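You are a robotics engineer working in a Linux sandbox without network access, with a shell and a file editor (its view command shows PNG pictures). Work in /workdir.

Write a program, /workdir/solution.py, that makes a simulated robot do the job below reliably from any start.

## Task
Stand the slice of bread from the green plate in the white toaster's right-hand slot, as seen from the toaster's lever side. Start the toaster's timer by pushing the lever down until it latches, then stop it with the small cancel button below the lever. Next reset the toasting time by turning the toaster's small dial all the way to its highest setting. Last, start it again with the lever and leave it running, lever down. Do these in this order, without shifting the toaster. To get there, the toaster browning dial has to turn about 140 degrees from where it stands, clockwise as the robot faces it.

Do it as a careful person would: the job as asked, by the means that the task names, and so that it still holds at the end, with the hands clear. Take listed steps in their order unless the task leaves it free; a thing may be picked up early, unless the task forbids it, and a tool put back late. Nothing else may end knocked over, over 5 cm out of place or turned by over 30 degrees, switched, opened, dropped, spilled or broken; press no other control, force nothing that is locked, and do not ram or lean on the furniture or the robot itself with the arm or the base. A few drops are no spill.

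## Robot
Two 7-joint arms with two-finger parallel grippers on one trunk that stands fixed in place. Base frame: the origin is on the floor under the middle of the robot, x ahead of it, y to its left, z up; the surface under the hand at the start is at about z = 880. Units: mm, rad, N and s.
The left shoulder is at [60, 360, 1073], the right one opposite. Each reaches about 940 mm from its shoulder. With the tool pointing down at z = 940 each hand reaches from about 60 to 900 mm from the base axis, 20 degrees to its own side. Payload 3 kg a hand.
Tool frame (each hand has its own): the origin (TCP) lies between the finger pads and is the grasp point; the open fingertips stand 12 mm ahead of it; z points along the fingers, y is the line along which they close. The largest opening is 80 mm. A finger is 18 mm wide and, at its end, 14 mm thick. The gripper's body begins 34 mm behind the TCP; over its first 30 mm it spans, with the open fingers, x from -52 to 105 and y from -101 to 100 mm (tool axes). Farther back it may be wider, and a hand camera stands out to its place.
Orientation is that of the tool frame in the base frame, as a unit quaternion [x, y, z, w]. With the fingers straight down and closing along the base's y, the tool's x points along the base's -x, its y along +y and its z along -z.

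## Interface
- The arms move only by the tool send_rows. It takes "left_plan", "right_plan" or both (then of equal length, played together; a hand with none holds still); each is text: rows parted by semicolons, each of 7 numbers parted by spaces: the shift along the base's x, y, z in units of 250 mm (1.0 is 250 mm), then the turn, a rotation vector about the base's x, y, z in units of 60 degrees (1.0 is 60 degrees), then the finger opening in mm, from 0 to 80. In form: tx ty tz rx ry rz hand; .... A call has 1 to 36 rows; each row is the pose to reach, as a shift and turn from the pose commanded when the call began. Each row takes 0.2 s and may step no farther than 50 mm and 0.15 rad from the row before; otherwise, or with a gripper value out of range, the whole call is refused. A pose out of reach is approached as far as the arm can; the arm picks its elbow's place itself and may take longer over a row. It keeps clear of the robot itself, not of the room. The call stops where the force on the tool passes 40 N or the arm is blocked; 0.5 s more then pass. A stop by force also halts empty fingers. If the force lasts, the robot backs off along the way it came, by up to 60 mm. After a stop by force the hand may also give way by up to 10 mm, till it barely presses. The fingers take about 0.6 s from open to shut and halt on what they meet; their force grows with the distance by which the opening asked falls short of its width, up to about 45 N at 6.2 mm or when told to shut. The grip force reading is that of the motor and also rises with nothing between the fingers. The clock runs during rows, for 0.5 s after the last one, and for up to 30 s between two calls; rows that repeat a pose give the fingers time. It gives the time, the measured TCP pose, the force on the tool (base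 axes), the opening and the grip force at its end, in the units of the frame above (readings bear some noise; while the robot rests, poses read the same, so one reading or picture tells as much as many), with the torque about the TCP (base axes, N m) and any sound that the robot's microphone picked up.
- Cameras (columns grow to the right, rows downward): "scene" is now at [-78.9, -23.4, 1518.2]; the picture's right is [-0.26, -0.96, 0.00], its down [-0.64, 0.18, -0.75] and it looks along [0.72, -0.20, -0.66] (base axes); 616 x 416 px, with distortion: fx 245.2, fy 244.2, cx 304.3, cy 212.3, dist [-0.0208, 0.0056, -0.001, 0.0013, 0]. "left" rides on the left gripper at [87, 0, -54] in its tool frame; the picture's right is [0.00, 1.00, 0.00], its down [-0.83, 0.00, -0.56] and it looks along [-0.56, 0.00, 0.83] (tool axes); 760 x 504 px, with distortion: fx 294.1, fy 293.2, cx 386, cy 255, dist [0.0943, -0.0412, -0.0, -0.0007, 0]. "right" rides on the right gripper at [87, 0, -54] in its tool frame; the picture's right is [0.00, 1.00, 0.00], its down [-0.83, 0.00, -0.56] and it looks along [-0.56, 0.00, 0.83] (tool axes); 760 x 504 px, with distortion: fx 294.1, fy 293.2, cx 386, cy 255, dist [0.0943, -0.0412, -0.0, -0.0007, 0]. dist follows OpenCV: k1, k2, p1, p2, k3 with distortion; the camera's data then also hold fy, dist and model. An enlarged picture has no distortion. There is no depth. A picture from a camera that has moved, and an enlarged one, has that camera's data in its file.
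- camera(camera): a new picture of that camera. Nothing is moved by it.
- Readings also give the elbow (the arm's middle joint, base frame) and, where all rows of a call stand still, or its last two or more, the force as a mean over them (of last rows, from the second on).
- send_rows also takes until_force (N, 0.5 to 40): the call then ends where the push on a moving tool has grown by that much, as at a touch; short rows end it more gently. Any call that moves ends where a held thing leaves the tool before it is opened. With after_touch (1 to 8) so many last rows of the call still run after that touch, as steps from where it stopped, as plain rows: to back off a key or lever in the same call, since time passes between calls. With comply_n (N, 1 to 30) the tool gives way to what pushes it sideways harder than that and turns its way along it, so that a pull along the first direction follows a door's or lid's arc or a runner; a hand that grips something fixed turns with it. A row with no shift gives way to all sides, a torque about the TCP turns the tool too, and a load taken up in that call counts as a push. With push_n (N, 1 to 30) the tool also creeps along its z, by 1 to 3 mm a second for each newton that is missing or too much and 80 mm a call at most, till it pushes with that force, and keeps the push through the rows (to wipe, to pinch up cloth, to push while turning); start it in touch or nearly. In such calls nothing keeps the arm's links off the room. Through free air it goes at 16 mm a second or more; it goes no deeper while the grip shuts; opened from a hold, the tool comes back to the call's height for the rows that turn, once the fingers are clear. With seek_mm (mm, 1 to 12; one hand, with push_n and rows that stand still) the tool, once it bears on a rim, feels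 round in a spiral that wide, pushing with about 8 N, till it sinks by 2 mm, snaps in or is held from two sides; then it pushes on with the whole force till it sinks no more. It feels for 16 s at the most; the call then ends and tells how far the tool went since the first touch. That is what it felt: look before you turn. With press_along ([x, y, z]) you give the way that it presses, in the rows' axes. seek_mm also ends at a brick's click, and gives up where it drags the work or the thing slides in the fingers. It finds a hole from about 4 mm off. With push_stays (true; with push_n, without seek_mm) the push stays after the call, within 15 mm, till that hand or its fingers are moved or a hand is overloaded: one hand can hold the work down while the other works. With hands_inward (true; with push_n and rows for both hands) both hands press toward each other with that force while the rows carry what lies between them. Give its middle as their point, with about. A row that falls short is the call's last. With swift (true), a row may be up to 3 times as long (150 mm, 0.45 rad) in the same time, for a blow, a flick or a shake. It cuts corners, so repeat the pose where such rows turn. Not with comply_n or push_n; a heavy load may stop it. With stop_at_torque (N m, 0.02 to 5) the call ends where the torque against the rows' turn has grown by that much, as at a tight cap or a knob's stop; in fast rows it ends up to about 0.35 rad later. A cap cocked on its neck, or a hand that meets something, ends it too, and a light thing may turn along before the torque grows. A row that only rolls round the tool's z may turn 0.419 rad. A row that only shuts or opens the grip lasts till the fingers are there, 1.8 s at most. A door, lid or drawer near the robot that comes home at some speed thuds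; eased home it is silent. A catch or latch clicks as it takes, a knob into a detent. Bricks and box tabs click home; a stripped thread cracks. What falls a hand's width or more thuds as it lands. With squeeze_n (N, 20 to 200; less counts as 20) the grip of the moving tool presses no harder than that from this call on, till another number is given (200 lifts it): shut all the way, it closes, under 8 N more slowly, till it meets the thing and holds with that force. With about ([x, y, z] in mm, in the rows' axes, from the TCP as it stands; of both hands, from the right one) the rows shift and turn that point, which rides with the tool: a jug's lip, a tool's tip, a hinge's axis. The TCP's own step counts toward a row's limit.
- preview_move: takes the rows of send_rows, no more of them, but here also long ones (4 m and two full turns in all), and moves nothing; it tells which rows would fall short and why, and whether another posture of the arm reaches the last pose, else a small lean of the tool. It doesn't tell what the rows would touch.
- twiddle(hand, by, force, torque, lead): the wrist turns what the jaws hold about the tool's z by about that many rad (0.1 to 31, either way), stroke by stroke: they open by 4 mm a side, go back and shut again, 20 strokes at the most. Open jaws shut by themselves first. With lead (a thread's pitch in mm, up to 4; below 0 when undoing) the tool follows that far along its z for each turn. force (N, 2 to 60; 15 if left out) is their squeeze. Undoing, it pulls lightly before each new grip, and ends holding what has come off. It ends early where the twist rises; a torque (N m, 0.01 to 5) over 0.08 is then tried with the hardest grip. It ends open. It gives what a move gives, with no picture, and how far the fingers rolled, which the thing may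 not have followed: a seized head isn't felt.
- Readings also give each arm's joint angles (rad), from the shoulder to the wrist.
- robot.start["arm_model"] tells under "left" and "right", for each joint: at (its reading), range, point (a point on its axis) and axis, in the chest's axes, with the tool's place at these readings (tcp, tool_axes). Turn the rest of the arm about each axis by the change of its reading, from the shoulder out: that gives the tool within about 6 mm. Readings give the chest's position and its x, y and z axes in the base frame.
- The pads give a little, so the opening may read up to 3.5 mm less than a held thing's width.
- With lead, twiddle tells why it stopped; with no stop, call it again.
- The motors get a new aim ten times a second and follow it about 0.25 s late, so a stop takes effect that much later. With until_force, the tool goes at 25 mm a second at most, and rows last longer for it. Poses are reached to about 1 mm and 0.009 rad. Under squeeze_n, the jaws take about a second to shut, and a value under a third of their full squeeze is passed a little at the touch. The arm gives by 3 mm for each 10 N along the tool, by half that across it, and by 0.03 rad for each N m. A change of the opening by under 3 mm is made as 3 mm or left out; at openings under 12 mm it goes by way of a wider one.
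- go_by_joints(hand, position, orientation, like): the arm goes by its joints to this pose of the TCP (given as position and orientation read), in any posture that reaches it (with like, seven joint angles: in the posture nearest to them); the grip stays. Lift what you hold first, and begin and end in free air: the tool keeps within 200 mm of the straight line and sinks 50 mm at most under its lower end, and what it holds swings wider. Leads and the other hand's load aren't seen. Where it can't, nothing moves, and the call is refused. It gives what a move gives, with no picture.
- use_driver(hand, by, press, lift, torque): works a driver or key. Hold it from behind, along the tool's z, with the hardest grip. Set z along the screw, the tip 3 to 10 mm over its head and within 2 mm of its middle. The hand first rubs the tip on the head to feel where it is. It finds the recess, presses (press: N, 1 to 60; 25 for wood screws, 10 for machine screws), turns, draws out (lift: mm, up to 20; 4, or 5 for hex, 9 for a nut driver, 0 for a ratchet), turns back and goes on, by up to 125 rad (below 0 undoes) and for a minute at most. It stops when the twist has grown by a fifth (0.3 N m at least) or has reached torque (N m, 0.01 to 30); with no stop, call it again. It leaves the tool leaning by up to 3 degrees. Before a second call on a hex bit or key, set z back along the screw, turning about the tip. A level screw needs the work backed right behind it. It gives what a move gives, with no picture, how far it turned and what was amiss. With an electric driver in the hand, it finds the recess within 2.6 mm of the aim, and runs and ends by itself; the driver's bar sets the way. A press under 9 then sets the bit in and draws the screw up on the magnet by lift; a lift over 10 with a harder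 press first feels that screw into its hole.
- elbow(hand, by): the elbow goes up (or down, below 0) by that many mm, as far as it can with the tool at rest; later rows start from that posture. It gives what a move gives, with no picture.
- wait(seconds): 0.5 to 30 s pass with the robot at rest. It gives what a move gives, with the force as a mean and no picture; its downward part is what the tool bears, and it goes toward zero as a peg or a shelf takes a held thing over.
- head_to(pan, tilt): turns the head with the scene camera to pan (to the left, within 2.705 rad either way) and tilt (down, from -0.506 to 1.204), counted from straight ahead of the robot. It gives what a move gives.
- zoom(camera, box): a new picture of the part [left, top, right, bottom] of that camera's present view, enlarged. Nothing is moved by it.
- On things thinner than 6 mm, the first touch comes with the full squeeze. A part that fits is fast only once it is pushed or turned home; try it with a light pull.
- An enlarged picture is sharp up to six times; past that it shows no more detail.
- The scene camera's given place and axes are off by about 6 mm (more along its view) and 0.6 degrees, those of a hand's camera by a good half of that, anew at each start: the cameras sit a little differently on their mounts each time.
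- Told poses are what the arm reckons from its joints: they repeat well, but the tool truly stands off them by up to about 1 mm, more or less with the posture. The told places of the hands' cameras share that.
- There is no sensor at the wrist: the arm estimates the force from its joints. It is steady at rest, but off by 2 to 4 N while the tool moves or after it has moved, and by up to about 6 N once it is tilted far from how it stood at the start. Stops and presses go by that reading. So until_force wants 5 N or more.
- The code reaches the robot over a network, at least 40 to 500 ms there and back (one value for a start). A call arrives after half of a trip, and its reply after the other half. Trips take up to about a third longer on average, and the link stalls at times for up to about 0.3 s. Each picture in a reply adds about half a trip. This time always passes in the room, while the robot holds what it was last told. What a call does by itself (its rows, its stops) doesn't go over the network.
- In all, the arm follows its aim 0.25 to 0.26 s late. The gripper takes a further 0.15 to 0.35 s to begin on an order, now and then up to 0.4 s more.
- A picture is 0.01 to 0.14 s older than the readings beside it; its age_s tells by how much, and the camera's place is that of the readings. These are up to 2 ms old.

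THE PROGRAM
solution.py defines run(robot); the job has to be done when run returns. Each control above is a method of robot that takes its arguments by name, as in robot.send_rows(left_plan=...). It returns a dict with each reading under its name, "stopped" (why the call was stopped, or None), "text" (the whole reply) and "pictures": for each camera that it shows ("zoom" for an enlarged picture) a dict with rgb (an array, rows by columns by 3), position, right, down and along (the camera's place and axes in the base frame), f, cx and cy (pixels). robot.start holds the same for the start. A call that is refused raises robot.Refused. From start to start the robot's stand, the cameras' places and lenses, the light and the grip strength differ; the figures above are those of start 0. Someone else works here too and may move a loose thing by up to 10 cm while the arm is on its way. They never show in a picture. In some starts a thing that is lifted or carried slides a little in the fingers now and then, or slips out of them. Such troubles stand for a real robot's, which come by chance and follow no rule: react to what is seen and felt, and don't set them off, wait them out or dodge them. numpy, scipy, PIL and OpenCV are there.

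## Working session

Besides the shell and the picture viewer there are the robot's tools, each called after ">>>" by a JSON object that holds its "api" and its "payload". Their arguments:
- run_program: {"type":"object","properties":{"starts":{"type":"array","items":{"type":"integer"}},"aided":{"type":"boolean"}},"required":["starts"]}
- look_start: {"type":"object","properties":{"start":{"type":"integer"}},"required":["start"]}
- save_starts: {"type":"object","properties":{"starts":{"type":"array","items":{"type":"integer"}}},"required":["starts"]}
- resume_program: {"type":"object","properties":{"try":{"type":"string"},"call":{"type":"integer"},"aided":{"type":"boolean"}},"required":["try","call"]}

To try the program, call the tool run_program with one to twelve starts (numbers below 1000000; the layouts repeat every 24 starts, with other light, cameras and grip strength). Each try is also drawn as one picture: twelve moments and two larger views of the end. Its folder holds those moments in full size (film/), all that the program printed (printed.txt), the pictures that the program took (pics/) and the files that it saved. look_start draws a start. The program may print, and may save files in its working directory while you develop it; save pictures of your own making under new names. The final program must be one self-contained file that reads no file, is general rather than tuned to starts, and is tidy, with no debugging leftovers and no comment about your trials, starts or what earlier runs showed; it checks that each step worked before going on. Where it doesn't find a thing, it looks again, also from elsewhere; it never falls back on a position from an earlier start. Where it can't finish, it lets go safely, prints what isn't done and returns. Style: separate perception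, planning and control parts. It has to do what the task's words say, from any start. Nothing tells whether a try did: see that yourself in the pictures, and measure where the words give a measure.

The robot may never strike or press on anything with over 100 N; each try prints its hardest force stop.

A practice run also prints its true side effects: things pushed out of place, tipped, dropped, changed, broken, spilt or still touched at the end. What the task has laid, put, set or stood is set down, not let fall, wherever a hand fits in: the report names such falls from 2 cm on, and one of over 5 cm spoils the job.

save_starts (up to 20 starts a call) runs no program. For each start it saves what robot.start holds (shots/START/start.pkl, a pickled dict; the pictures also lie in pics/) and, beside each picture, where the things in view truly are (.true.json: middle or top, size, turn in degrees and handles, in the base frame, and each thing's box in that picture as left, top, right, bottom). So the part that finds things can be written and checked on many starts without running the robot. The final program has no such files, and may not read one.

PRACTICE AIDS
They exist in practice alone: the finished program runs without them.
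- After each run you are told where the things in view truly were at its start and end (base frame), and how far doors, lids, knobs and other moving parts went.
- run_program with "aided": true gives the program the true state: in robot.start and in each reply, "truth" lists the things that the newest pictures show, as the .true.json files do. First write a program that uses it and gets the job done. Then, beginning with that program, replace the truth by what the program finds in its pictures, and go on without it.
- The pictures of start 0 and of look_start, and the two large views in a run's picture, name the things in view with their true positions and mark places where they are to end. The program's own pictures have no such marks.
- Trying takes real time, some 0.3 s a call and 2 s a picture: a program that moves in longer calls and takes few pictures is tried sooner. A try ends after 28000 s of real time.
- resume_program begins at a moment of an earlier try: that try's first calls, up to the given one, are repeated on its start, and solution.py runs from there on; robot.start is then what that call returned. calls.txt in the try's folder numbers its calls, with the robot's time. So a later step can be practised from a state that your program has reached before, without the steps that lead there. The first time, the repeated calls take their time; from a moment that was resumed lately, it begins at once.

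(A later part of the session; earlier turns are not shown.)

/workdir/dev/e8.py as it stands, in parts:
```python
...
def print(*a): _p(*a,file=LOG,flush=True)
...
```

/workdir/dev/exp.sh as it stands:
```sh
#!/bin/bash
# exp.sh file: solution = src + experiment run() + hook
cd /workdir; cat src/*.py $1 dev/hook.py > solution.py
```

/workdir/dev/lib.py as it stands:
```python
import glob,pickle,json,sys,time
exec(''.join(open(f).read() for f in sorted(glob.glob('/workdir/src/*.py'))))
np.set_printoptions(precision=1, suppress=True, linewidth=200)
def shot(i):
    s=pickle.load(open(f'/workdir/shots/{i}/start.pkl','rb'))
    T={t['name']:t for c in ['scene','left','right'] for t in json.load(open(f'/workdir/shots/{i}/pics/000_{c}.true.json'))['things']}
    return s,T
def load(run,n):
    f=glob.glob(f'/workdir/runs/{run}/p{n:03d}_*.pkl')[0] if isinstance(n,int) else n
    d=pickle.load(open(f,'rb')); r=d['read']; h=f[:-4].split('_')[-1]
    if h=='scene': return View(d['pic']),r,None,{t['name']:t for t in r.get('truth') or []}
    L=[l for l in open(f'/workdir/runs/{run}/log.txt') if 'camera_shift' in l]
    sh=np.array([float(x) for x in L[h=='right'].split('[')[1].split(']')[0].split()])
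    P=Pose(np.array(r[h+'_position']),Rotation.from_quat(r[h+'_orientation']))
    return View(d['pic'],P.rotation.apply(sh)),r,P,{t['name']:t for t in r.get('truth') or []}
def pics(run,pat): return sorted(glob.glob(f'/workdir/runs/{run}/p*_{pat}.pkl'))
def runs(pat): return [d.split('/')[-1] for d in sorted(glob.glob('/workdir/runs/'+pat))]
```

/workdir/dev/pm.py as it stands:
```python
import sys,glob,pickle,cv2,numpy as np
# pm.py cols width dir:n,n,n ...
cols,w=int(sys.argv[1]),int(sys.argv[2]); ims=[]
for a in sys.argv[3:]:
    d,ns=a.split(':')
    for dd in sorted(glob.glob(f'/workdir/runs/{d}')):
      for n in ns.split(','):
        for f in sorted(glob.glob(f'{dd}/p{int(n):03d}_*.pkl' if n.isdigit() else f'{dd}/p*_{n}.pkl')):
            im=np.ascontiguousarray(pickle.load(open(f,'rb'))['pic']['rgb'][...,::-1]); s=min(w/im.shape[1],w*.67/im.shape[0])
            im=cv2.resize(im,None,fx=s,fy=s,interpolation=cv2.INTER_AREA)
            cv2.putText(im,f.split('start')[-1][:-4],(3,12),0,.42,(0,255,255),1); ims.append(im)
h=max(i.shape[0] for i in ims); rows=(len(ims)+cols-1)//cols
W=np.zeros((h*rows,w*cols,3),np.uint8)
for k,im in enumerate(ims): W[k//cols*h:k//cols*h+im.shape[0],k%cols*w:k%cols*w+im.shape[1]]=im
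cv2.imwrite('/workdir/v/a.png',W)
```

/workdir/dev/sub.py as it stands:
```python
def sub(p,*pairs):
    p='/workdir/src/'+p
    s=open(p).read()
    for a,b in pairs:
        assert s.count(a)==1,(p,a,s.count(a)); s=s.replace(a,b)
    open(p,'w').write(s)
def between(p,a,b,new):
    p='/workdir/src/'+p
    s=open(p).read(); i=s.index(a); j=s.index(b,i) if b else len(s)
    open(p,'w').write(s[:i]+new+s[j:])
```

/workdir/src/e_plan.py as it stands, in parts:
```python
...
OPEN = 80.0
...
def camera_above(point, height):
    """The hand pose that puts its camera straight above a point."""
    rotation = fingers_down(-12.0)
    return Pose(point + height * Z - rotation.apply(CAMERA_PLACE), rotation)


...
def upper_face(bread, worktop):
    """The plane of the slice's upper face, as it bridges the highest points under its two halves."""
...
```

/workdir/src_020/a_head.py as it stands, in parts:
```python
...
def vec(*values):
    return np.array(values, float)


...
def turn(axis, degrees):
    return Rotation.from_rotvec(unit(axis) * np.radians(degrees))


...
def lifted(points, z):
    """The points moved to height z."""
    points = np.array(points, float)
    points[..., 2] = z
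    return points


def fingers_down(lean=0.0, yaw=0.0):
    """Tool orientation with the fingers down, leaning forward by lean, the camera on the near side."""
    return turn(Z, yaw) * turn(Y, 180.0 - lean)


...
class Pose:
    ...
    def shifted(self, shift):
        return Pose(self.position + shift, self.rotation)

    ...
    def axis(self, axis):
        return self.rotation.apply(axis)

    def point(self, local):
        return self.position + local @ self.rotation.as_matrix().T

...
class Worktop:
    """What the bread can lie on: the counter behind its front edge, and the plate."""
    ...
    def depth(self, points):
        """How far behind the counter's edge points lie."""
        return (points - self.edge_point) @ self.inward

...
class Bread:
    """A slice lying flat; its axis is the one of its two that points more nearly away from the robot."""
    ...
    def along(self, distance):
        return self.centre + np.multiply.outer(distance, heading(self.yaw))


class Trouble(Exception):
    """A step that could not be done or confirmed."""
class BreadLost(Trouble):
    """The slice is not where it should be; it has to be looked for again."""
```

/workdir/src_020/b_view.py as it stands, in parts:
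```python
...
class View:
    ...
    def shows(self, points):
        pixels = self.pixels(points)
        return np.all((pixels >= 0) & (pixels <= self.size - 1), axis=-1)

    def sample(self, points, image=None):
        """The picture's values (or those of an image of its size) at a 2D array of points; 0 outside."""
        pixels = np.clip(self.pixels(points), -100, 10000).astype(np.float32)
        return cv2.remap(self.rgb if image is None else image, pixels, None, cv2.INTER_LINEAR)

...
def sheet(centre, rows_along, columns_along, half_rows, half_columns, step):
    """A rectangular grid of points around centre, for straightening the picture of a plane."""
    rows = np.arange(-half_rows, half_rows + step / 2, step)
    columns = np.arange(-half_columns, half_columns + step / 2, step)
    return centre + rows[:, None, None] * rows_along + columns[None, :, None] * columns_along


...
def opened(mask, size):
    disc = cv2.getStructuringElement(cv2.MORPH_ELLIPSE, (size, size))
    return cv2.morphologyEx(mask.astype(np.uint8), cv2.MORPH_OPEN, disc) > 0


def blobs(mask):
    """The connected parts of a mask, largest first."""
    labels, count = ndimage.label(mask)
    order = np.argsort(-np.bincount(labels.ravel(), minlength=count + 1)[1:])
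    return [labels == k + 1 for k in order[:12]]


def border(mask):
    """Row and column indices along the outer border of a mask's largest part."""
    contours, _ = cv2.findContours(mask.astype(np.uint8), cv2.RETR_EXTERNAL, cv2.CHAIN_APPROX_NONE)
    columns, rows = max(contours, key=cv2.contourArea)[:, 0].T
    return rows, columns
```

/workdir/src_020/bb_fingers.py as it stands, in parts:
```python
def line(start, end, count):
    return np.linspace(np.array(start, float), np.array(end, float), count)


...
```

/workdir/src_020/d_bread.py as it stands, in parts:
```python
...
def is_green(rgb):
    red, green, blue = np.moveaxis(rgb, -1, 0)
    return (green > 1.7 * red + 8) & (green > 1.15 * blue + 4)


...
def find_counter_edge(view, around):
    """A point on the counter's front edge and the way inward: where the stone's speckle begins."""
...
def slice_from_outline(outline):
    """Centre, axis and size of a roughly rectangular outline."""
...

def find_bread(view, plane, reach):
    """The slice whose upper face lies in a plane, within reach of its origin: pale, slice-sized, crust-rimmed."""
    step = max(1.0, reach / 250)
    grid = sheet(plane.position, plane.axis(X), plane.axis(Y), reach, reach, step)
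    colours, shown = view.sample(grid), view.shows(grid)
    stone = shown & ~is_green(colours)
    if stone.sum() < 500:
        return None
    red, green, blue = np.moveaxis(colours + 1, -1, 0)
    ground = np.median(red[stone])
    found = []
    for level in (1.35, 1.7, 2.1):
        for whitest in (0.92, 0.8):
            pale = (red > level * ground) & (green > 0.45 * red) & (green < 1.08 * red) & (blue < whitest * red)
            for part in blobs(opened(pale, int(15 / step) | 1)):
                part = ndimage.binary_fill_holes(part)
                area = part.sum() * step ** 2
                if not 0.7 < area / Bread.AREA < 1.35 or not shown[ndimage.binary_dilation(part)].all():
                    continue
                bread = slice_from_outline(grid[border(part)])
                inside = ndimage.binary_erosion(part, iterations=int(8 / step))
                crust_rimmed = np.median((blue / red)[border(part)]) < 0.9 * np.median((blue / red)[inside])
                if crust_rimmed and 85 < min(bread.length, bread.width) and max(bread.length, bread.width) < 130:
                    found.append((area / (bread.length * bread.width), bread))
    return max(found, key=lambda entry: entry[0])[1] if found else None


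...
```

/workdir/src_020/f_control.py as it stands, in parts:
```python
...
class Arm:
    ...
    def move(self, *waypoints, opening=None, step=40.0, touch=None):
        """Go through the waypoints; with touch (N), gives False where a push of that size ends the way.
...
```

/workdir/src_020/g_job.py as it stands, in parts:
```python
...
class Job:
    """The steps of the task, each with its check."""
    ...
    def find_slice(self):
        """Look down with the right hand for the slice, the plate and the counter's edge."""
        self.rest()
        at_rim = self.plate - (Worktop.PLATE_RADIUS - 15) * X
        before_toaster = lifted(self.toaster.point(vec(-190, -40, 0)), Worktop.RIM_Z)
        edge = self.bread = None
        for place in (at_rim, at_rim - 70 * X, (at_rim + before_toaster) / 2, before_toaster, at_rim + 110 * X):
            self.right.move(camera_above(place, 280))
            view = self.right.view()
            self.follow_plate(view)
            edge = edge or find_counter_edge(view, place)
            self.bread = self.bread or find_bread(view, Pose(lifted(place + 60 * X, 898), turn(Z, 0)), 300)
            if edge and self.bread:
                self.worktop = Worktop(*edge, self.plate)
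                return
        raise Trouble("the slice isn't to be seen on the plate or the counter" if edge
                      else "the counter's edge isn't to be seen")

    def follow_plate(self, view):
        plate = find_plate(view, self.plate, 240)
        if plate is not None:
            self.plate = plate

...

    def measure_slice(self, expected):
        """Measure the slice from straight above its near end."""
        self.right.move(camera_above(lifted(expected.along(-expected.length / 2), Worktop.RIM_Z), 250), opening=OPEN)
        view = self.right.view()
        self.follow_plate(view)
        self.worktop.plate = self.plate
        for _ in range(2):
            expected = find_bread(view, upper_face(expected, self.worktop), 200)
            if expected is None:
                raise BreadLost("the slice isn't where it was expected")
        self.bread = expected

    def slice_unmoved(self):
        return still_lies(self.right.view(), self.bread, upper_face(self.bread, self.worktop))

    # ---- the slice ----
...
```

View /workdir/v/a.png

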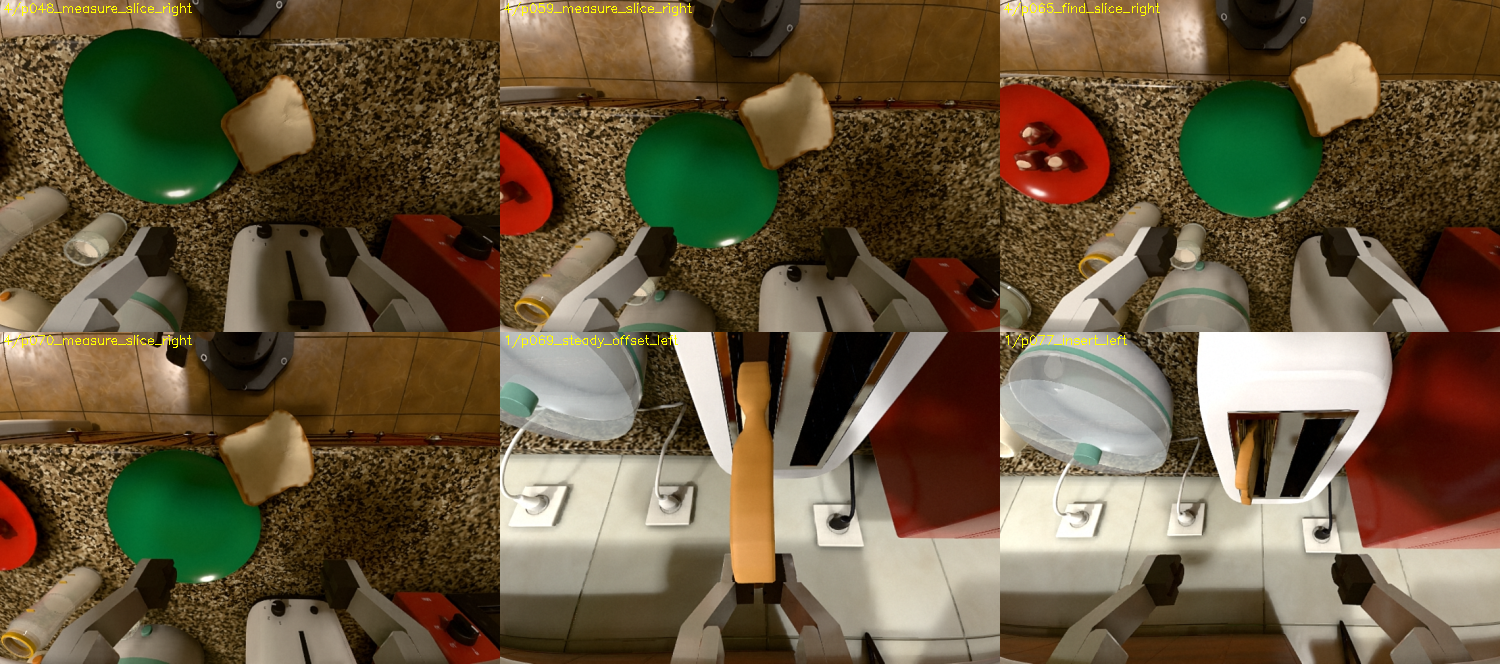

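```bash
cd /workdir && cat > dev/t28.py <<'E'
from lib import *
np.set_printoptions(precision=2)
ims=[]
for n in (59,70):
    view,r,P,T=load('022_start4',n)
    plane=Pose(vec(420,58,895),turn(Z,28)); reach=200; step=1.
    grid = sheet(plane.position, plane.axis(X), plane.axis(Y), reach, reach, step)
    colours, shown = view.sample(grid), view.shows(grid)
    stone = shown & ~is_green(colours)
    red, green, blue = np.moveaxis(colours + 1, -1, 0)
    ground = np.median(red[stone]); print('ground',ground,'bread',colours[180:220,180:220].mean((0,1)),colours[240:245,180:220].mean((0,1)))
    row=[colours.astype(np.uint8)]
    for level in (1.35, 1.7, 2.1):
        for whitest in (0.92, 0.8):
            pale = (red > level * ground) & (green > 0.45 * red) & (green < 1.08 * red) & (blue < whitest * red)
            op=opened(pale, int(15 / step) | 1)
            if whitest>.9: row.append(np.dstack([pale*120+op*135]*3).astype(np.uint8))
            for part in blobs(op)[:3]:
                part = ndimage.binary_fill_holes(part); area=part.sum()
                if area<3000: continue
                bread = slice_from_outline(grid[border(part)])
                inside = ndimage.binary_erosion(part, iterations=int(8 / step))
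                print(level,whitest,round(area/9800,2),bread.centre,round(bread.length),round(bread.width),np.median((blue / red)[border(part)])/np.median((blue / red)[inside]))
    ims.append(np.hstack(row))
cv2.imwrite('/workdir/v/a.png',np.vstack(ims)[...,::-1])
E
cd dev; python t28.py
```

```text
ground 80.0 bread [106.33  80.78  39.33] [136.52 108.79  67.89]
1.35 0.92 0.62 [416.2   56.85 895.  ] 101 114 0.60484254
1.35 0.92 0.49 [ 334.37 -146.08  895.  ] 73 78 1.0392457
1.35 0.92 0.37 [333.7  -82.04 895.  ] 74 53 0.7461343
1.35 0.8 0.62 [416.2   56.85 895.  ] 101 114 0.60484254
1.35 0.8 0.49 [ 334.37 -146.08  895.  ] 73 78 1.0392457
1.35 0.8 0.32 [333.62 -83.24 895.  ] 73 50 0.83247983
1.7 0.92 0.31 [331.27 -84.02 895.  ] 69 49 0.8329393
ground 84.1875 bread [113.28  86.34  42.52] [155.32 126.11  83.07]
1.35 0.92 0.65 [419.36  58.66 895.  ] 102 111 0.6293438
1.35 0.92 0.51 [ 327.91 -125.7   895.  ] 74 76 1.0305225
1.35 0.8 0.65 [419.36  58.66 895.  ] 102 111 0.6293438
1.35 0.8 0.51 [ 327.91 -125.7   895.  ] 74 76 1.0305225
1.7 0.92 0.32 [ 319.91 -125.29  895.  ] 57 75 1.0569823
1.7 0.8 0.32 [ 319.91 -125.29  895.  ] 57 75 1.0569823
```

View /workdir/v/a.png

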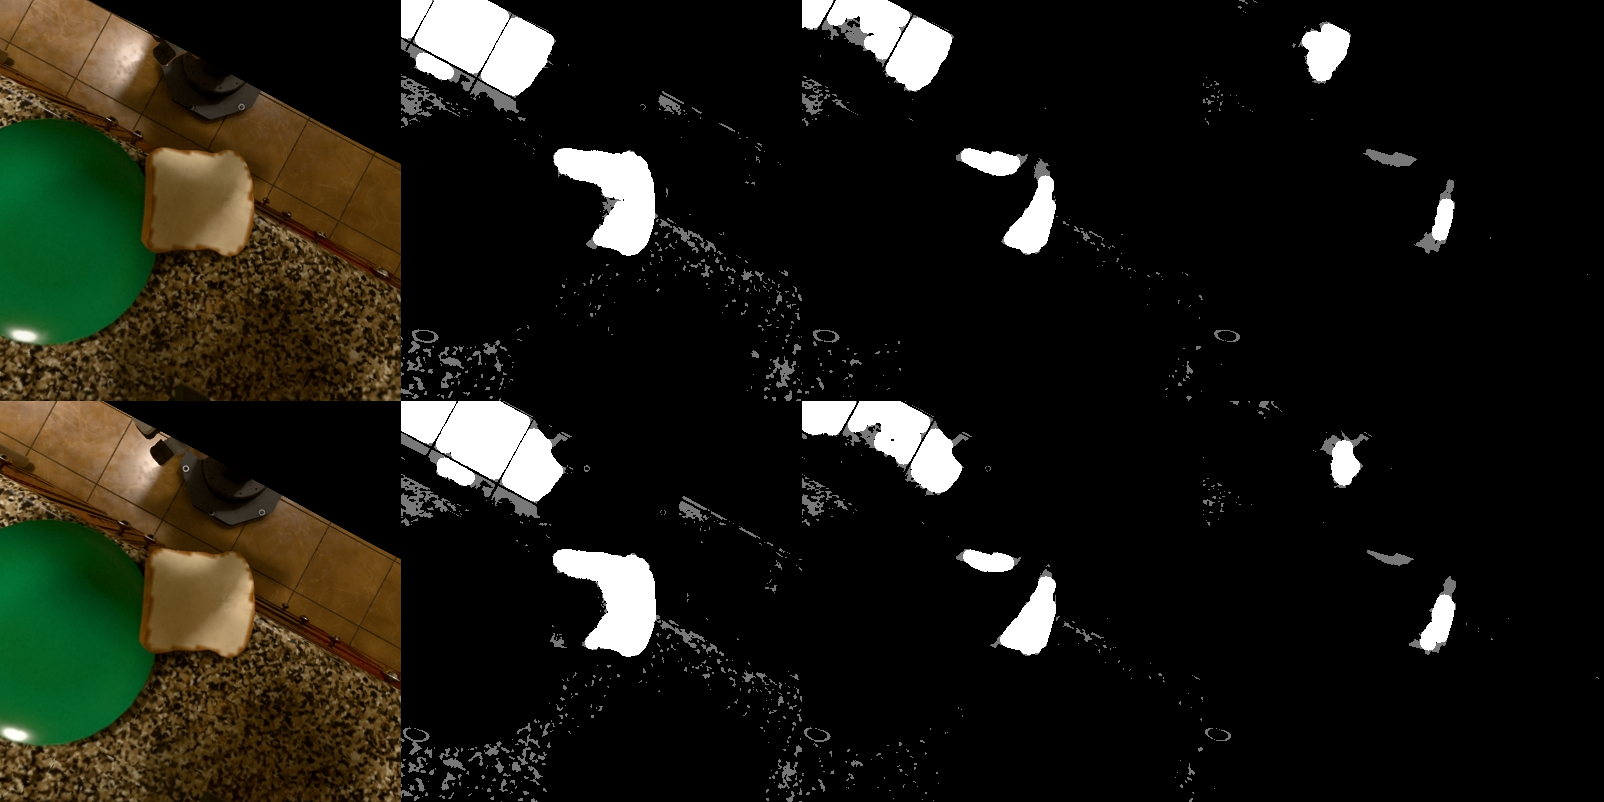

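```bash
cd /workdir && cat > dev/t29.py <<'E'
from lib import *
import re
np.set_printoptions(precision=1)
LV=(0.7,0.85,1.0,1.15,1.35,1.7,2.1)
def per_level(view,plane,reach):
    step = max(1.0, reach / 250)
    grid = sheet(plane.position, plane.axis(X), plane.axis(Y), reach, reach, step)
    colours, shown = view.sample(grid), view.shows(grid)
    stone = shown & ~is_green(colours)
    red, green, blue = np.moveaxis(colours + 1, -1, 0)
    ground = np.median(red[stone]); out=[]
    for level in LV:
        found=[]
        for whitest in (0.92, 0.8):
            pale = (red > level * ground) & (green > 0.45 * red) & (green < 1.08 * red) & (blue < whitest * red)
            for part in blobs(opened(pale, int(15 / step) | 1)):
                part = ndimage.binary_fill_holes(part)
                area = part.sum() * step ** 2
                if not 0.7 < area / Bread.AREA < 1.35 or not shown[ndimage.binary_dilation(part)].all(): continue
                bread = slice_from_outline(grid[border(part)])
                inside = ndimage.binary_erosion(part, iterations=int(8 / step))
                crust_rimmed = np.median((blue / red)[border(part)]) < 0.9 * np.median((blue / red)[inside])
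                if crust_rimmed and 85 < min(bread.length, bread.width) and max(bread.length, bread.width) < 130:
                    found.append((area / (bread.length * bread.width), bread))
        out.append(max(found,key=lambda e:e[0]) if found else None)
    return out
seen=set()
for run in runs('01[89]*')+runs('02[02]*'):
    log=open(f'/workdir/runs/{run}/log.txt').read()
    for f in pics(run,'measure_slice_right')[:5]:
        n=int(f.split('/')[-1][1:4])
        m=re.search(rf'\n{n} measure_slice camera.*\n.*\n.*find_bread bread \[(.*)\] yaw (\S+)',log)
        c,yaw=(np.array(m[1].split(),float),float(m[2])) if m else (vec(420,58,895),28)
        view,r,P,T=load(run,f)
        o=per_level(view,Pose(c,turn(Z,yaw)),200)
        best=max([e for e in o if e],key=lambda e:e[0],default=None)
        print(run[1:3],run[9:].ljust(3),str(n).ljust(2),' '.join('     .     ' if e is None else f"{'*' if e is best else ' '}{e[0]*100:.0f} {e[1].length:3.0f}x{e[1].width:3.0f}" for e in o))
E
cd dev; python t29.py
```

```text
18 16  13 *91 114x108  90 114x108  89 114x108  90 113x107  90 112x107  88 112x106  86 110x102
18 16  20      .           .           .           .      *87 108x110  86 107x110  84 105x108
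18 19  13 *90 114x109  89 114x109  89 114x109  88 114x109  89 113x108  89 112x106  89 110x103
18 19  20      .           .           .           .       72 122x127 *87 107x110  85 105x108
18 20  13 *91 114x109  91 114x109  90 114x109  90 114x109  89 114x108  89 112x107  87 111x104
18 20  20      .           .           .           .           .      *86 109x111  85 106x110
18 21  13 *90 114x109  90 114x109  90 114x109  90 114x108  89 114x108  88 112x107  86 111x103
18 21  20      .           .           .       74 126x121 *87 108x112  86 107x110  83 105x109
19 100 13  90 115x109  89 115x109  88 114x108  89 112x106 *92 110x101  82 107x100      .     
19 100 20      .           .           .       85 112x111 *87 107x110  87 105x107      .     
19 101 13  90 115x110  90 115x110  90 115x109 *90 114x109  89 114x109  88 113x107  86 111x103
19 101 20      .           .           .           .      *87 109x113  86 108x111  84 106x109
19 102 13 *91 114x109  91 114x109  91 114x109  90 114x109  90 114x108  89 113x106  87 110x104
19 102 20      .           .       85 111x115 *87 109x112  86 109x112  86 107x110  83 102x107
19 102 27  63 108x128  70 108x111  74 103x107  74 103x107 *88 110x110  87 108x110  84 107x108
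19 103 13  90 115x108  89 115x108  90 113x107  90 112x106 *91 111x102  83 108x100  72 105x 92
19 103 20      .           .           .           .       86 109x109 *87 106x105  86 105x 92
19 104 13 *90 114x109  90 114x109  90 114x109  89 114x109  89 114x108  88 112x107  87 110x102
19 104 20      .           .           .           .      *87 109x112  86 107x111  84 106x109
19 105 13  90 115x108  89 115x108 *90 113x106  90 112x105  87 110x101  79 106x 99      .     
19 105 20      .           .           .           .       87 107x111 *87 105x107      .     
19 106 13 *90 115x109  90 115x109  90 115x109  89 115x109  89 114x108  88 113x107  87 111x103
19 106 20  67 106x109  68 103x108  69 102x106  69 102x106 *87 109x112  87 108x111  85 106x109
19 107 13  89 116x109  89 115x109  88 115x108  89 113x106 *91 112x100  80 107x100      .     
19 107 20      .           .           .       87 109x111 *87 107x110  86 105x107      .     
20 108 13 *91 114x109  91 114x109  90 114x109  90 114x108  89 114x108  88 112x107  86 110x102
20 108 20      .           .           .           .      *86 109x113  86 107x111  83 105x109
20 109 13  89 114x108  89 114x107  89 113x106  89 112x105 *91 110x100  81 108x 97      .     
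20 109 20      .           .           .       67 112x 97 *88 106x108  87 104x106      .     
20 110 13  90 115x110 *90 115x109  90 115x109  90 114x109  90 114x108  88 112x108  87 111x104
20 110 20      .           .           .           .       85 110x114 *87 107x111  85 106x109
20 112 13 *91 114x109  91 114x109  90 114x109  90 114x108  89 114x108  88 112x107  88 110x104
20 112 20      .           .           .           .       87 109x112 *87 107x111  84 105x110
22 1   13  89 115x109  89 115x109  88 114x108  89 112x106 *92 110x100  80 107x 99      .     
22 1   20      .           .           .           .      *87 108x109  86 106x107      .     
22 1   48  78 116x119  84 116x115 *85 114x112  85 113x111  85 110x110  82 102x 94      .     
22 1   55      .      *88 111x116  87 110x115  85 110x114  83 110x111      .           .     
22 4   13  90 114x108  90 114x107  89 113x107  89 112x105 *91 110x100  79 107x 97      .     
22 4   20      .           .           .      *87 108x111  86 107x110  86 105x106      .     
22 4   48  83 111x121 *84 110x119  83 110x115  83 109x111  80 108x102      .           .     
22 4   52  83 111x120 *85 110x118  82 110x115  82 109x112  75 107x109      .           .     
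22 4   59      .           .       78 106x121 *86 106x105      .           .           .     
```

```bash
cd /workdir/dev && python - <<'E'
from sub import *
sub('d_bread.py',('def find_bread(view, plane, reach):','def find_bread(view, worktop, plane, reach):'),
('for level in (1.35, 1.7, 2.1):','for level in np.geomspace(0.85, 2.2, 8):'),
('if not 0.7 < area / Bread.AREA < 1.35','if not 0.8 < area / Bread.AREA < 1.35'),
('''                if crust_rimmed and 85 < min(bread.length, bread.width) and max(bread.length, bread.width) < 130:
''','''                slice_sized = all(90 < side < 130 for side in (bread.length, bread.width))
                if crust_rimmed and slice_sized and worktop.depth(bread.centre) > -10:
'''))
between('g_job.py','        edge = self.bread = None\n','    def follow_plate','''        edge = None
        for place in (at_rim, at_rim - 70 * X, (at_rim + before_toaster) / 2, before_toaster, at_rim + 110 * X):
            self.right.move(camera_above(place, 280))
            view = self.right.view()
            self.follow_plate(view)
            edge = edge or find_counter_edge(view, place)
            if edge:
                self.worktop = Worktop(*edge, self.plate)
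                level = Pose(lifted(place + 60 * X, Worktop.WELL_Z + 7), Rotation.identity())
                self.bread = find_bread(view, self.worktop, level, 300)
                if self.bread:
                    return
        raise Trouble("the slice isn't to be seen on the plate or the counter" if edge
                      else "the counter's edge isn't to be seen")

''')
between('g_job.py','    def measure_slice','    def slice_unmoved','''    def measure_slice(self, expected):
        """Measure the slice from above its near end, or from where the hand's shadow falls elsewhere."""
        near_end = lifted(expected.along(-expected.length / 2), Worktop.RIM_Z)
        for aside in (vec(0, 0, 0), vec(20, -70, 30), vec(-40, 50, 60)):
            self.right.move(camera_above(near_end + aside, 250), opening=OPEN)
            view = self.right.view()
            self.follow_plate(view)
            self.worktop.plate = self.plate
            seen = find_bread(view, self.worktop, upper_face(expected, self.worktop), 200)
            if seen:
                self.bread = find_bread(view, self.worktop, upper_face(seen, self.worktop), 100) or seen
                return
        raise BreadLost("the slice isn't where it was expected")

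''')
E
cat > t30.py <<'E'
from lib import *
import re
np.set_printoptions(precision=1)
D=[];D2=[]
for run in runs('01[4-9]*')+runs('02*'):
    log=open(f'/workdir/runs/{run}/log.txt').read()
    e=re.search(r'find_counter_edge \(array\(\[(.*?)\]\), array\(\[(.*?)\]\)',log)
    if not e: continue
    pl=np.array(re.findall(r'find_plate \[(.*?)\]',log)[1].split(),float)
    W=Worktop(np.array(e[1].split(','),float),np.array(e[2].split(','),float),pl)
    for f in pics(run,'measure_slice_right')[:6]+pics(run,'find_slice_right')[:3]:
        n=int(f.split('/')[-1][1:4]); meas='measure' in f
        m=re.search(rf'\n{n} \w+ camera.*\n.*\n.*\n.*find_bread bread \[(.*)\] yaw (\S+) (\d+)x(\d+)',log)
        c,yaw,l,w=(np.array(m[1].split(),float),float(m[2]),int(m[3]),int(m[4])) if m else (vec(420,58,895),28,105,105)
        view,r,P,T=load(run,f); t0=time.time()
        if meas:
            b=find_bread(view,W,upper_face(Bread(c+(4,3,0),yaw,l,w),W),200)
            b=b and (find_bread(view,W,upper_face(b,W),100) or b)
        else: b=find_bread(view,W,Pose(lifted(view.position+60*X,898),Rotation.identity()),300)
        if b is None: print(run,n,'NONE',bool(m)); continue
        d=np.r_[(b.centre-c)[:2],b.yaw-yaw,b.length-l,b.width-w]
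        if np.abs(d).max()>4.5: print(run,n,meas,d,round(b.length),round(b.width))
        (D if meas else D2).append(d)
print(np.mean(D,0),np.std(D,0),len(D),np.mean(D2,0),np.std(D2,0),len(D2),time.time()-t0)
E
python t30.py
```

```text
014_start14 13 True [ 1.6 -2.8 -1.4 -2.5 -4.8] 110 103
015_start14 13 True [ 1.2 -3.4 -1.4 -3.6 -4.8] 110 103
015_start17 13 True [ 1.4 -2.1 -1.1 -2.6 -5.8] 110 102
018_start16 13 True [ 0.5 -1.9 -0.4 -1.9 -4.9] 110 102
018_start19 13 True [ 1.  -2.3 -0.4 -2.9 -6.9] 110 101
018_start20 13 True [ 1.  -2.4 -1.5 -3.6 -4.8] 110 103
018_start21 13 True [ 1.2 -2.9 -1.4 -3.3 -4.8] 111 103
019_start101 13 True [ 1.2 -3.  -1.7 -2.6 -4.8] 111 104
019_start103 20 True [ 0.6 -1.3  1.3  0.2 -5.6] 109 96
019_start104 13 True [ 1.1 -2.8 -0.5 -2.9 -5.8] 111 102
019_start105 8 False [-1.9  2.1  0.3  8.8  8.3] 119 112
019_start106 13 True [ 1.5 -1.9 -0.6 -2.9 -4.9] 111 103
020_start112 13 True [ 1.5 -2.4 -1.6 -3.6 -4.8] 110 103
021_start1 43 False [0.6 0.3 1.3 4.9 3. ] 109 112
021_start2 13 True [ 1.3 -2.3 -0.5 -2.7 -6.8] 110 101
021_start3 40 NONE False
021_start3 42 False [  63.2 -185.3  -17.3   10.5   14.1] 115 119
022_start4 48 True [ 2.1 -3.1  0.1  0.4  9.6] 108 112
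022_start4 52 True [ 0.5 -1.3 -2.   3.   5.3] 110 115
022_start4 70 True [ 0.8  2.7 -3.   1.1  5.4] 106 110
[ 0.4 -0.6 -0.4 -0.6 -0.7] [0.6 1.2 0.7 1.8 3. ] 74 [ 1.8 -5.1 -0.5  1.8  1.5] [10.5 30.9  2.9  2.4  2.8] 35 0.8880677223205566
```

```bash
cd /workdir/dev && python - <<'E'
from sub import *
sub('d_bread.py',('''    return max(found, key=lambda entry: entry[0])[1] if found else None
''','''    squarest = [bread for _, bread in sorted(found, key=lambda entry: -entry[0])[:len(found) // 2 + 1]]
    return sorted(squarest, key=lambda bread: bread.length * bread.width)[len(squarest) // 2] if found else None
'''))
E
python t30.py; cd ..;  python dev/pm.py 2 700 021_start3:40,42; grep -A4 "^4[02] " runs/021_start3/log.txt | cut -c1-150
```

```text
014_start14 13 True [ 1.6 -2.8 -1.5 -2.5 -4.8] 110 103
015_start14 13 True [ 1.2 -3.4 -1.4 -3.6 -4.8] 110 103
015_start17 13 True [ 1.1 -2.7 -1.1 -2.3 -4.8] 111 103
018_start16 13 True [ 0.5 -1.9 -0.4 -1.9 -4.9] 110 102
018_start19 13 True [ 1.5 -2.3 -0.5 -2.9 -5.9] 110 102
018_start21 13 True [ 1.2 -2.9 -1.4 -3.3 -4.8] 111 103
019_start101 13 True [ 1.1 -2.6 -1.7 -2.6 -5.8] 111 103
019_start104 13 True [ 1.1 -2.8 -0.5 -2.9 -5.8] 111 102
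019_start105 8 False [-1.9  1.8  0.2  7.9  7.8] 118 112
019_start107 13 True [ 1.5 -0.2 -1.7 -4.5  0. ] 107 100
020_start108 13 True [ 1.  -1.8 -0.5 -3.8 -4.9] 110 103
020_start110 13 True [ 0.7 -1.8 -1.2 -3.6 -4.8] 110 103
020_start112 13 True [ 1.5 -2.4 -1.6 -3.6 -4.8] 110 103
021_start1 43 False [0.6 0.3 1.3 4.9 3. ] 109 112
021_start2 13 True [ 1.1 -2.4 -0.6 -2.8 -6.8] 110 101
021_start3 13 True [ 0.4 -1.1 -0.7 -5.4 -4.9] 109 104
021_start3 40 NONE False
021_start3 42 False [  63.2 -185.3  -17.3   10.5   14.1] 115 119
022_start4 48 True [ 4.2 -4.4  2.3  2.  15.2] 110 117
022_start4 52 True [ 1.  -1.5 -1.5  2.1  5.9] 109 116
022_start4 70 True [ 1.7  0.8 -4.   2.  11.9] 107 117
022_start4 43 False [-0.3 -1.7  1.9  7.1  5.8] 110 107
[ 0.4 -0.5 -0.4 -0.7 -0.5] [0.8 1.2 0.8 1.9 3.5] 74 [ 1.8 -5.3 -0.4  1.7  1.7] [10.5 30.9  2.9  2.3  2.7] 35 1.0273785591125488
40 find_slice camera right [('bread', 485.0, -125.0, 906.0, '')]
   > find_plate [ 560.1 -109.8  905. ]
   > find_counter_edge (array([ 452.4, -110.5,  880. ]), array([1., 0., 0.]))
   > find_bread None
41 find_slice send right 3 t 91.2 [468.1, -110.5, 1113.2] F [0.7, 0.6, -1.3] w 79.8 0.0 
42 find_slice camera right [('bread', 485.0, -125.0, 906.0, '')]
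   > find_plate [ 558.6 -110.   905. ]
   > find_bread bread [ 483.1 -127.2  898. ] yaw 10.6 115x119
43 slide_to_ledge send right 12 t 94.7 [539.8, -380.3, 1230.0] F [-1.5, 1.7, -1.3] w 79.8 0.0 
44 slide_to_ledge go_b left 1 t 98.0 [382.0, -97.2, 1050.0] F [-1.7, 2.6, -2.3] w 80.0 0.1 
```

View /workdir/v/a.png

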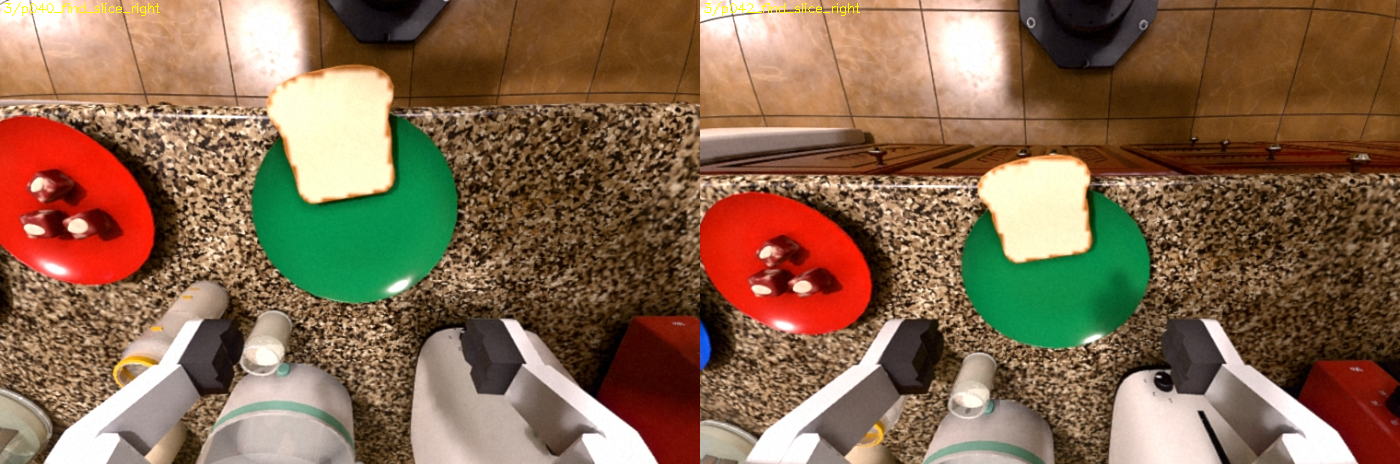

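```bash
cd /workdir/dev && python - <<'E'
from sub import *
sub('g_job.py',('upper_face(seen, self.worktop), 100) or seen','upper_face(seen, self.worktop), 200) or seen'),
('(vec(0, 0, 0), vec(20, -70, 30), vec(-40, 50, 60))','(vec(0, 0, 0), vec(-60, 0, 20), vec(20, -70, 40))'),
("above its near end, or from where the hand's shadow falls elsewhere.","above its near end, or else with other shadows and another backdrop."))
E
sed -i 's/upper_face(b,W),100)/upper_face(b,W),200)/' t30.py; python t30.py
```

```text
019_start100 13 True [-0.7  1.8 -0.5  2.2  5. ] 112 106
019_start103 13 True [-0.8  1.7 -0.7  3.1  5. ] 114 107
019_start105 8 False [-1.9  1.8  0.2  7.9  7.8] 118 112
019_start107 13 True [-1.7  4.8 -1.3  2.8  3.9] 115 104
020_start109 13 True [-1.9  1.9 -1.5  3.   6. ] 113 106
021_start1 13 True [-0.5  1.4 -1.2  0.   5. ] 112 106
021_start1 43 False [0.6 0.3 1.3 4.9 3. ] 109 112
021_start3 40 NONE False
021_start3 42 False [  63.2 -185.3  -17.3   10.5   14.1] 115 119
022_start1 13 True [-1.   1.3 -1.2  2.1  6. ] 112 106
022_start4 13 True [-1.4  1.9 -1.1  2.1  5. ] 112 105
022_start4 48 True [ 2.9 -4.2  0.5  2.2 13.2] 110 115
022_start4 70 True [ 1.1  0.7 -4.2  3.  11.9] 108 117
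022_start4 43 False [-0.3 -1.7  1.9  7.1  5.8] 110 107
[-0.1  0.4 -0.2  0.6  1.3] [0.7 1.  0.7 1.2 2.6] 74 [ 1.8 -5.3 -0.4  1.7  1.7] [10.5 30.9  2.9  2.3  2.7] 35 0.9125533103942871
```

```bash
cd /workdir/dev && cat > t31.py <<'E'
from lib import *
import re
np.set_printoptions(precision=1)
def sl(view, bread, face):
    half = vec(bread.length, bread.width, 0) / 2
    contrasts = []
    for outward, across in ((X, Y), (Y, X), (-Y, X)):
        edge = outward * half + line(-0.4 * across * half, 0.4 * across * half, 15)
        band = face.point(edge + np.multiply.outer((-17, -13, 8, 11), outward)[:, None])
        shown = view.shows(band).all(0)
        if shown.sum() >= 4:
            red = view.sample(band)[:, shown, 0]
            contrasts.append(red[:2].mean() / (red[2:].mean() + 1))
        else: contrasts.append(np.nan)
    return np.array(contrasts)
for run in runs('01[89]*')+runs('02*'):
    log=open(f'/workdir/runs/{run}/log.txt').read()
    e=re.search(r'find_counter_edge \(array\(\[(.*?)\]\), array\(\[(.*?)\]\)',log)
    pl=np.array(re.findall(r'find_plate \[(.*?)\]',log)[1].split(),float)
    W=Worktop(np.array(e[1].split(','),float),np.array(e[2].split(','),float),pl); o=[]
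    for f in pics(run,'slice_unmoved_right')[:6]:
        n=int(f.split('/')[-1][1:4])
        m=re.findall(r'find_bread bread \[(.*)\] yaw (\S+) (\d+)x(\d+)',log[:log.index(f'\n{n} slice_unmoved')])[-1]
        b=Bread(np.array(m[0].split(),float),float(m[1]),int(m[2]),int(m[3]))
        view,r,P,T=load(run,f); o.append(str(sl(view,b,upper_face(b,W))))
    print(run,*o)
E
python t31.py
```

```text
018_start16 [64.6 36.7 27.4] [46.3  5.5  4.7] [44.2  9.8  4.8]
018_start19 [101.9  54.6  30.7] [66.7  5.8  5. ] [61.8  9.3  4.8]
018_start20 [83.2 63.  34.9] [76.5  5.5  4.9] [73.5  9.4  5.2]
018_start21 [93.3 53.3 39.6] [75.1  6.6  7.1] [67.4 12.9  6.8]
019_start100 [84.6 12.2 38.3] [92.2  5.7  5.3] [83.5  9.   5.1]
019_start101 [74.7 62.9 33. ] [57.2  6.6  5.9] [52.  12.7  5.7]
019_start102 [48.3 51.9 19.9] [22.1 33.4  7.1] [34.7  6.5  3.8] [32.9 11.4  3.8]
019_start103 [79.1 15.7 41.9] [96.9  9.2  8.5] [93.2 16.6  7.8]
019_start104 [81.1 45.4 32.8] [54.1  6.5  6.3] [56.3 12.3  6.3]
019_start105 [87.5 14.  33.8] [65.8  6.3  5.5] [63.9 10.8  5.4]
019_start106 [59.  35.7 20.9] [34.5  5.3  5.7] [34.6  9.6  5.8]
019_start107 [96.8 35.5 38.3] [92.1  6.1  5.4] [81.5 11.5  5.1]
020_start108 [70.5 23.1 28.7] [47.   5.6  5. ] [47.   9.9  4.9]
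020_start109 [62.  19.2 31.7] [59.3  6.7  5.1] [54.7 10.   4.7]
020_start110 [94.3 51.9 41.9] [87.6  5.8  6.1] [73.4  9.1  5.8]
020_start112 [84.4 46.1 46.2] [77.9  6.4  6. ] [77.3 11.4  5.7]
021_start1 [84.1 24.8 30.5] [87.1  8.   6.1] [68.7 14.3  5.7]
021_start2 [75.5 48.5 46.1] [84.5  5.9  6.6] [68.5 11.1  6.3] [29.7 66.8  2.4] [ 7.2 91.5  1.9] [57.5  5.9  5.9]
021_start3 [82.9 53.9 20.4] [46.7  5.1  4.7] [53.4  7.9  4.9] [51.6  5.4  4.1] [56.9 11.3  4.7]
022_start1 [89.5 21.6 30. ] [77.1  6.3  5.4] [69.4 10.1  5.2] [ 3.1  3.1 18.7] [2.7 2.5 8. ] [2.9 3.1 4.2]
022_start4 [88.6 10.3 42.1] [102.1   5.9   6. ] [84.9 10.4  5.8] [2.  2.2 1.1] [1.9 2.2 2.8]
```

```bash
cd /workdir && cat > dev/e10.py <<'E'

# experiment: shove the plate or the slice just before the first push
_push=Job.push; _cnt=[0]
def _shove(self,start,way,z):
    R=fingers_down(); a=Pose(lifted(start,z),R)
    self.right.move(a.shifted(90*Z),opening=0); self.right.move(a); self.right.move(a.shifted(way),step=6); self.right.move(a.shifted(way*.9),a.shifted(way*.9+110*Z))
def _push2(self,d):
    _cnt[0]+=1
    if _cnt[0]==1:
        x,y=self.toaster.position[:2]
        if y>85:
            self.left.move(self.left.aim.shifted(vec(-20,0,0)))
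            _shove(self,self.plate-128*X,75*X,905)
        elif x>690: _shove(self,self.plate-135*Y,95*Y,905)
        else: _shove(self,self.bread.centre+vec(10,78,0),vec(0,-70,0),911)
    return _push(self,d)
Job.push=_push2
E
dev/exp.sh dev/e10.py
```

```text
(no output)
```

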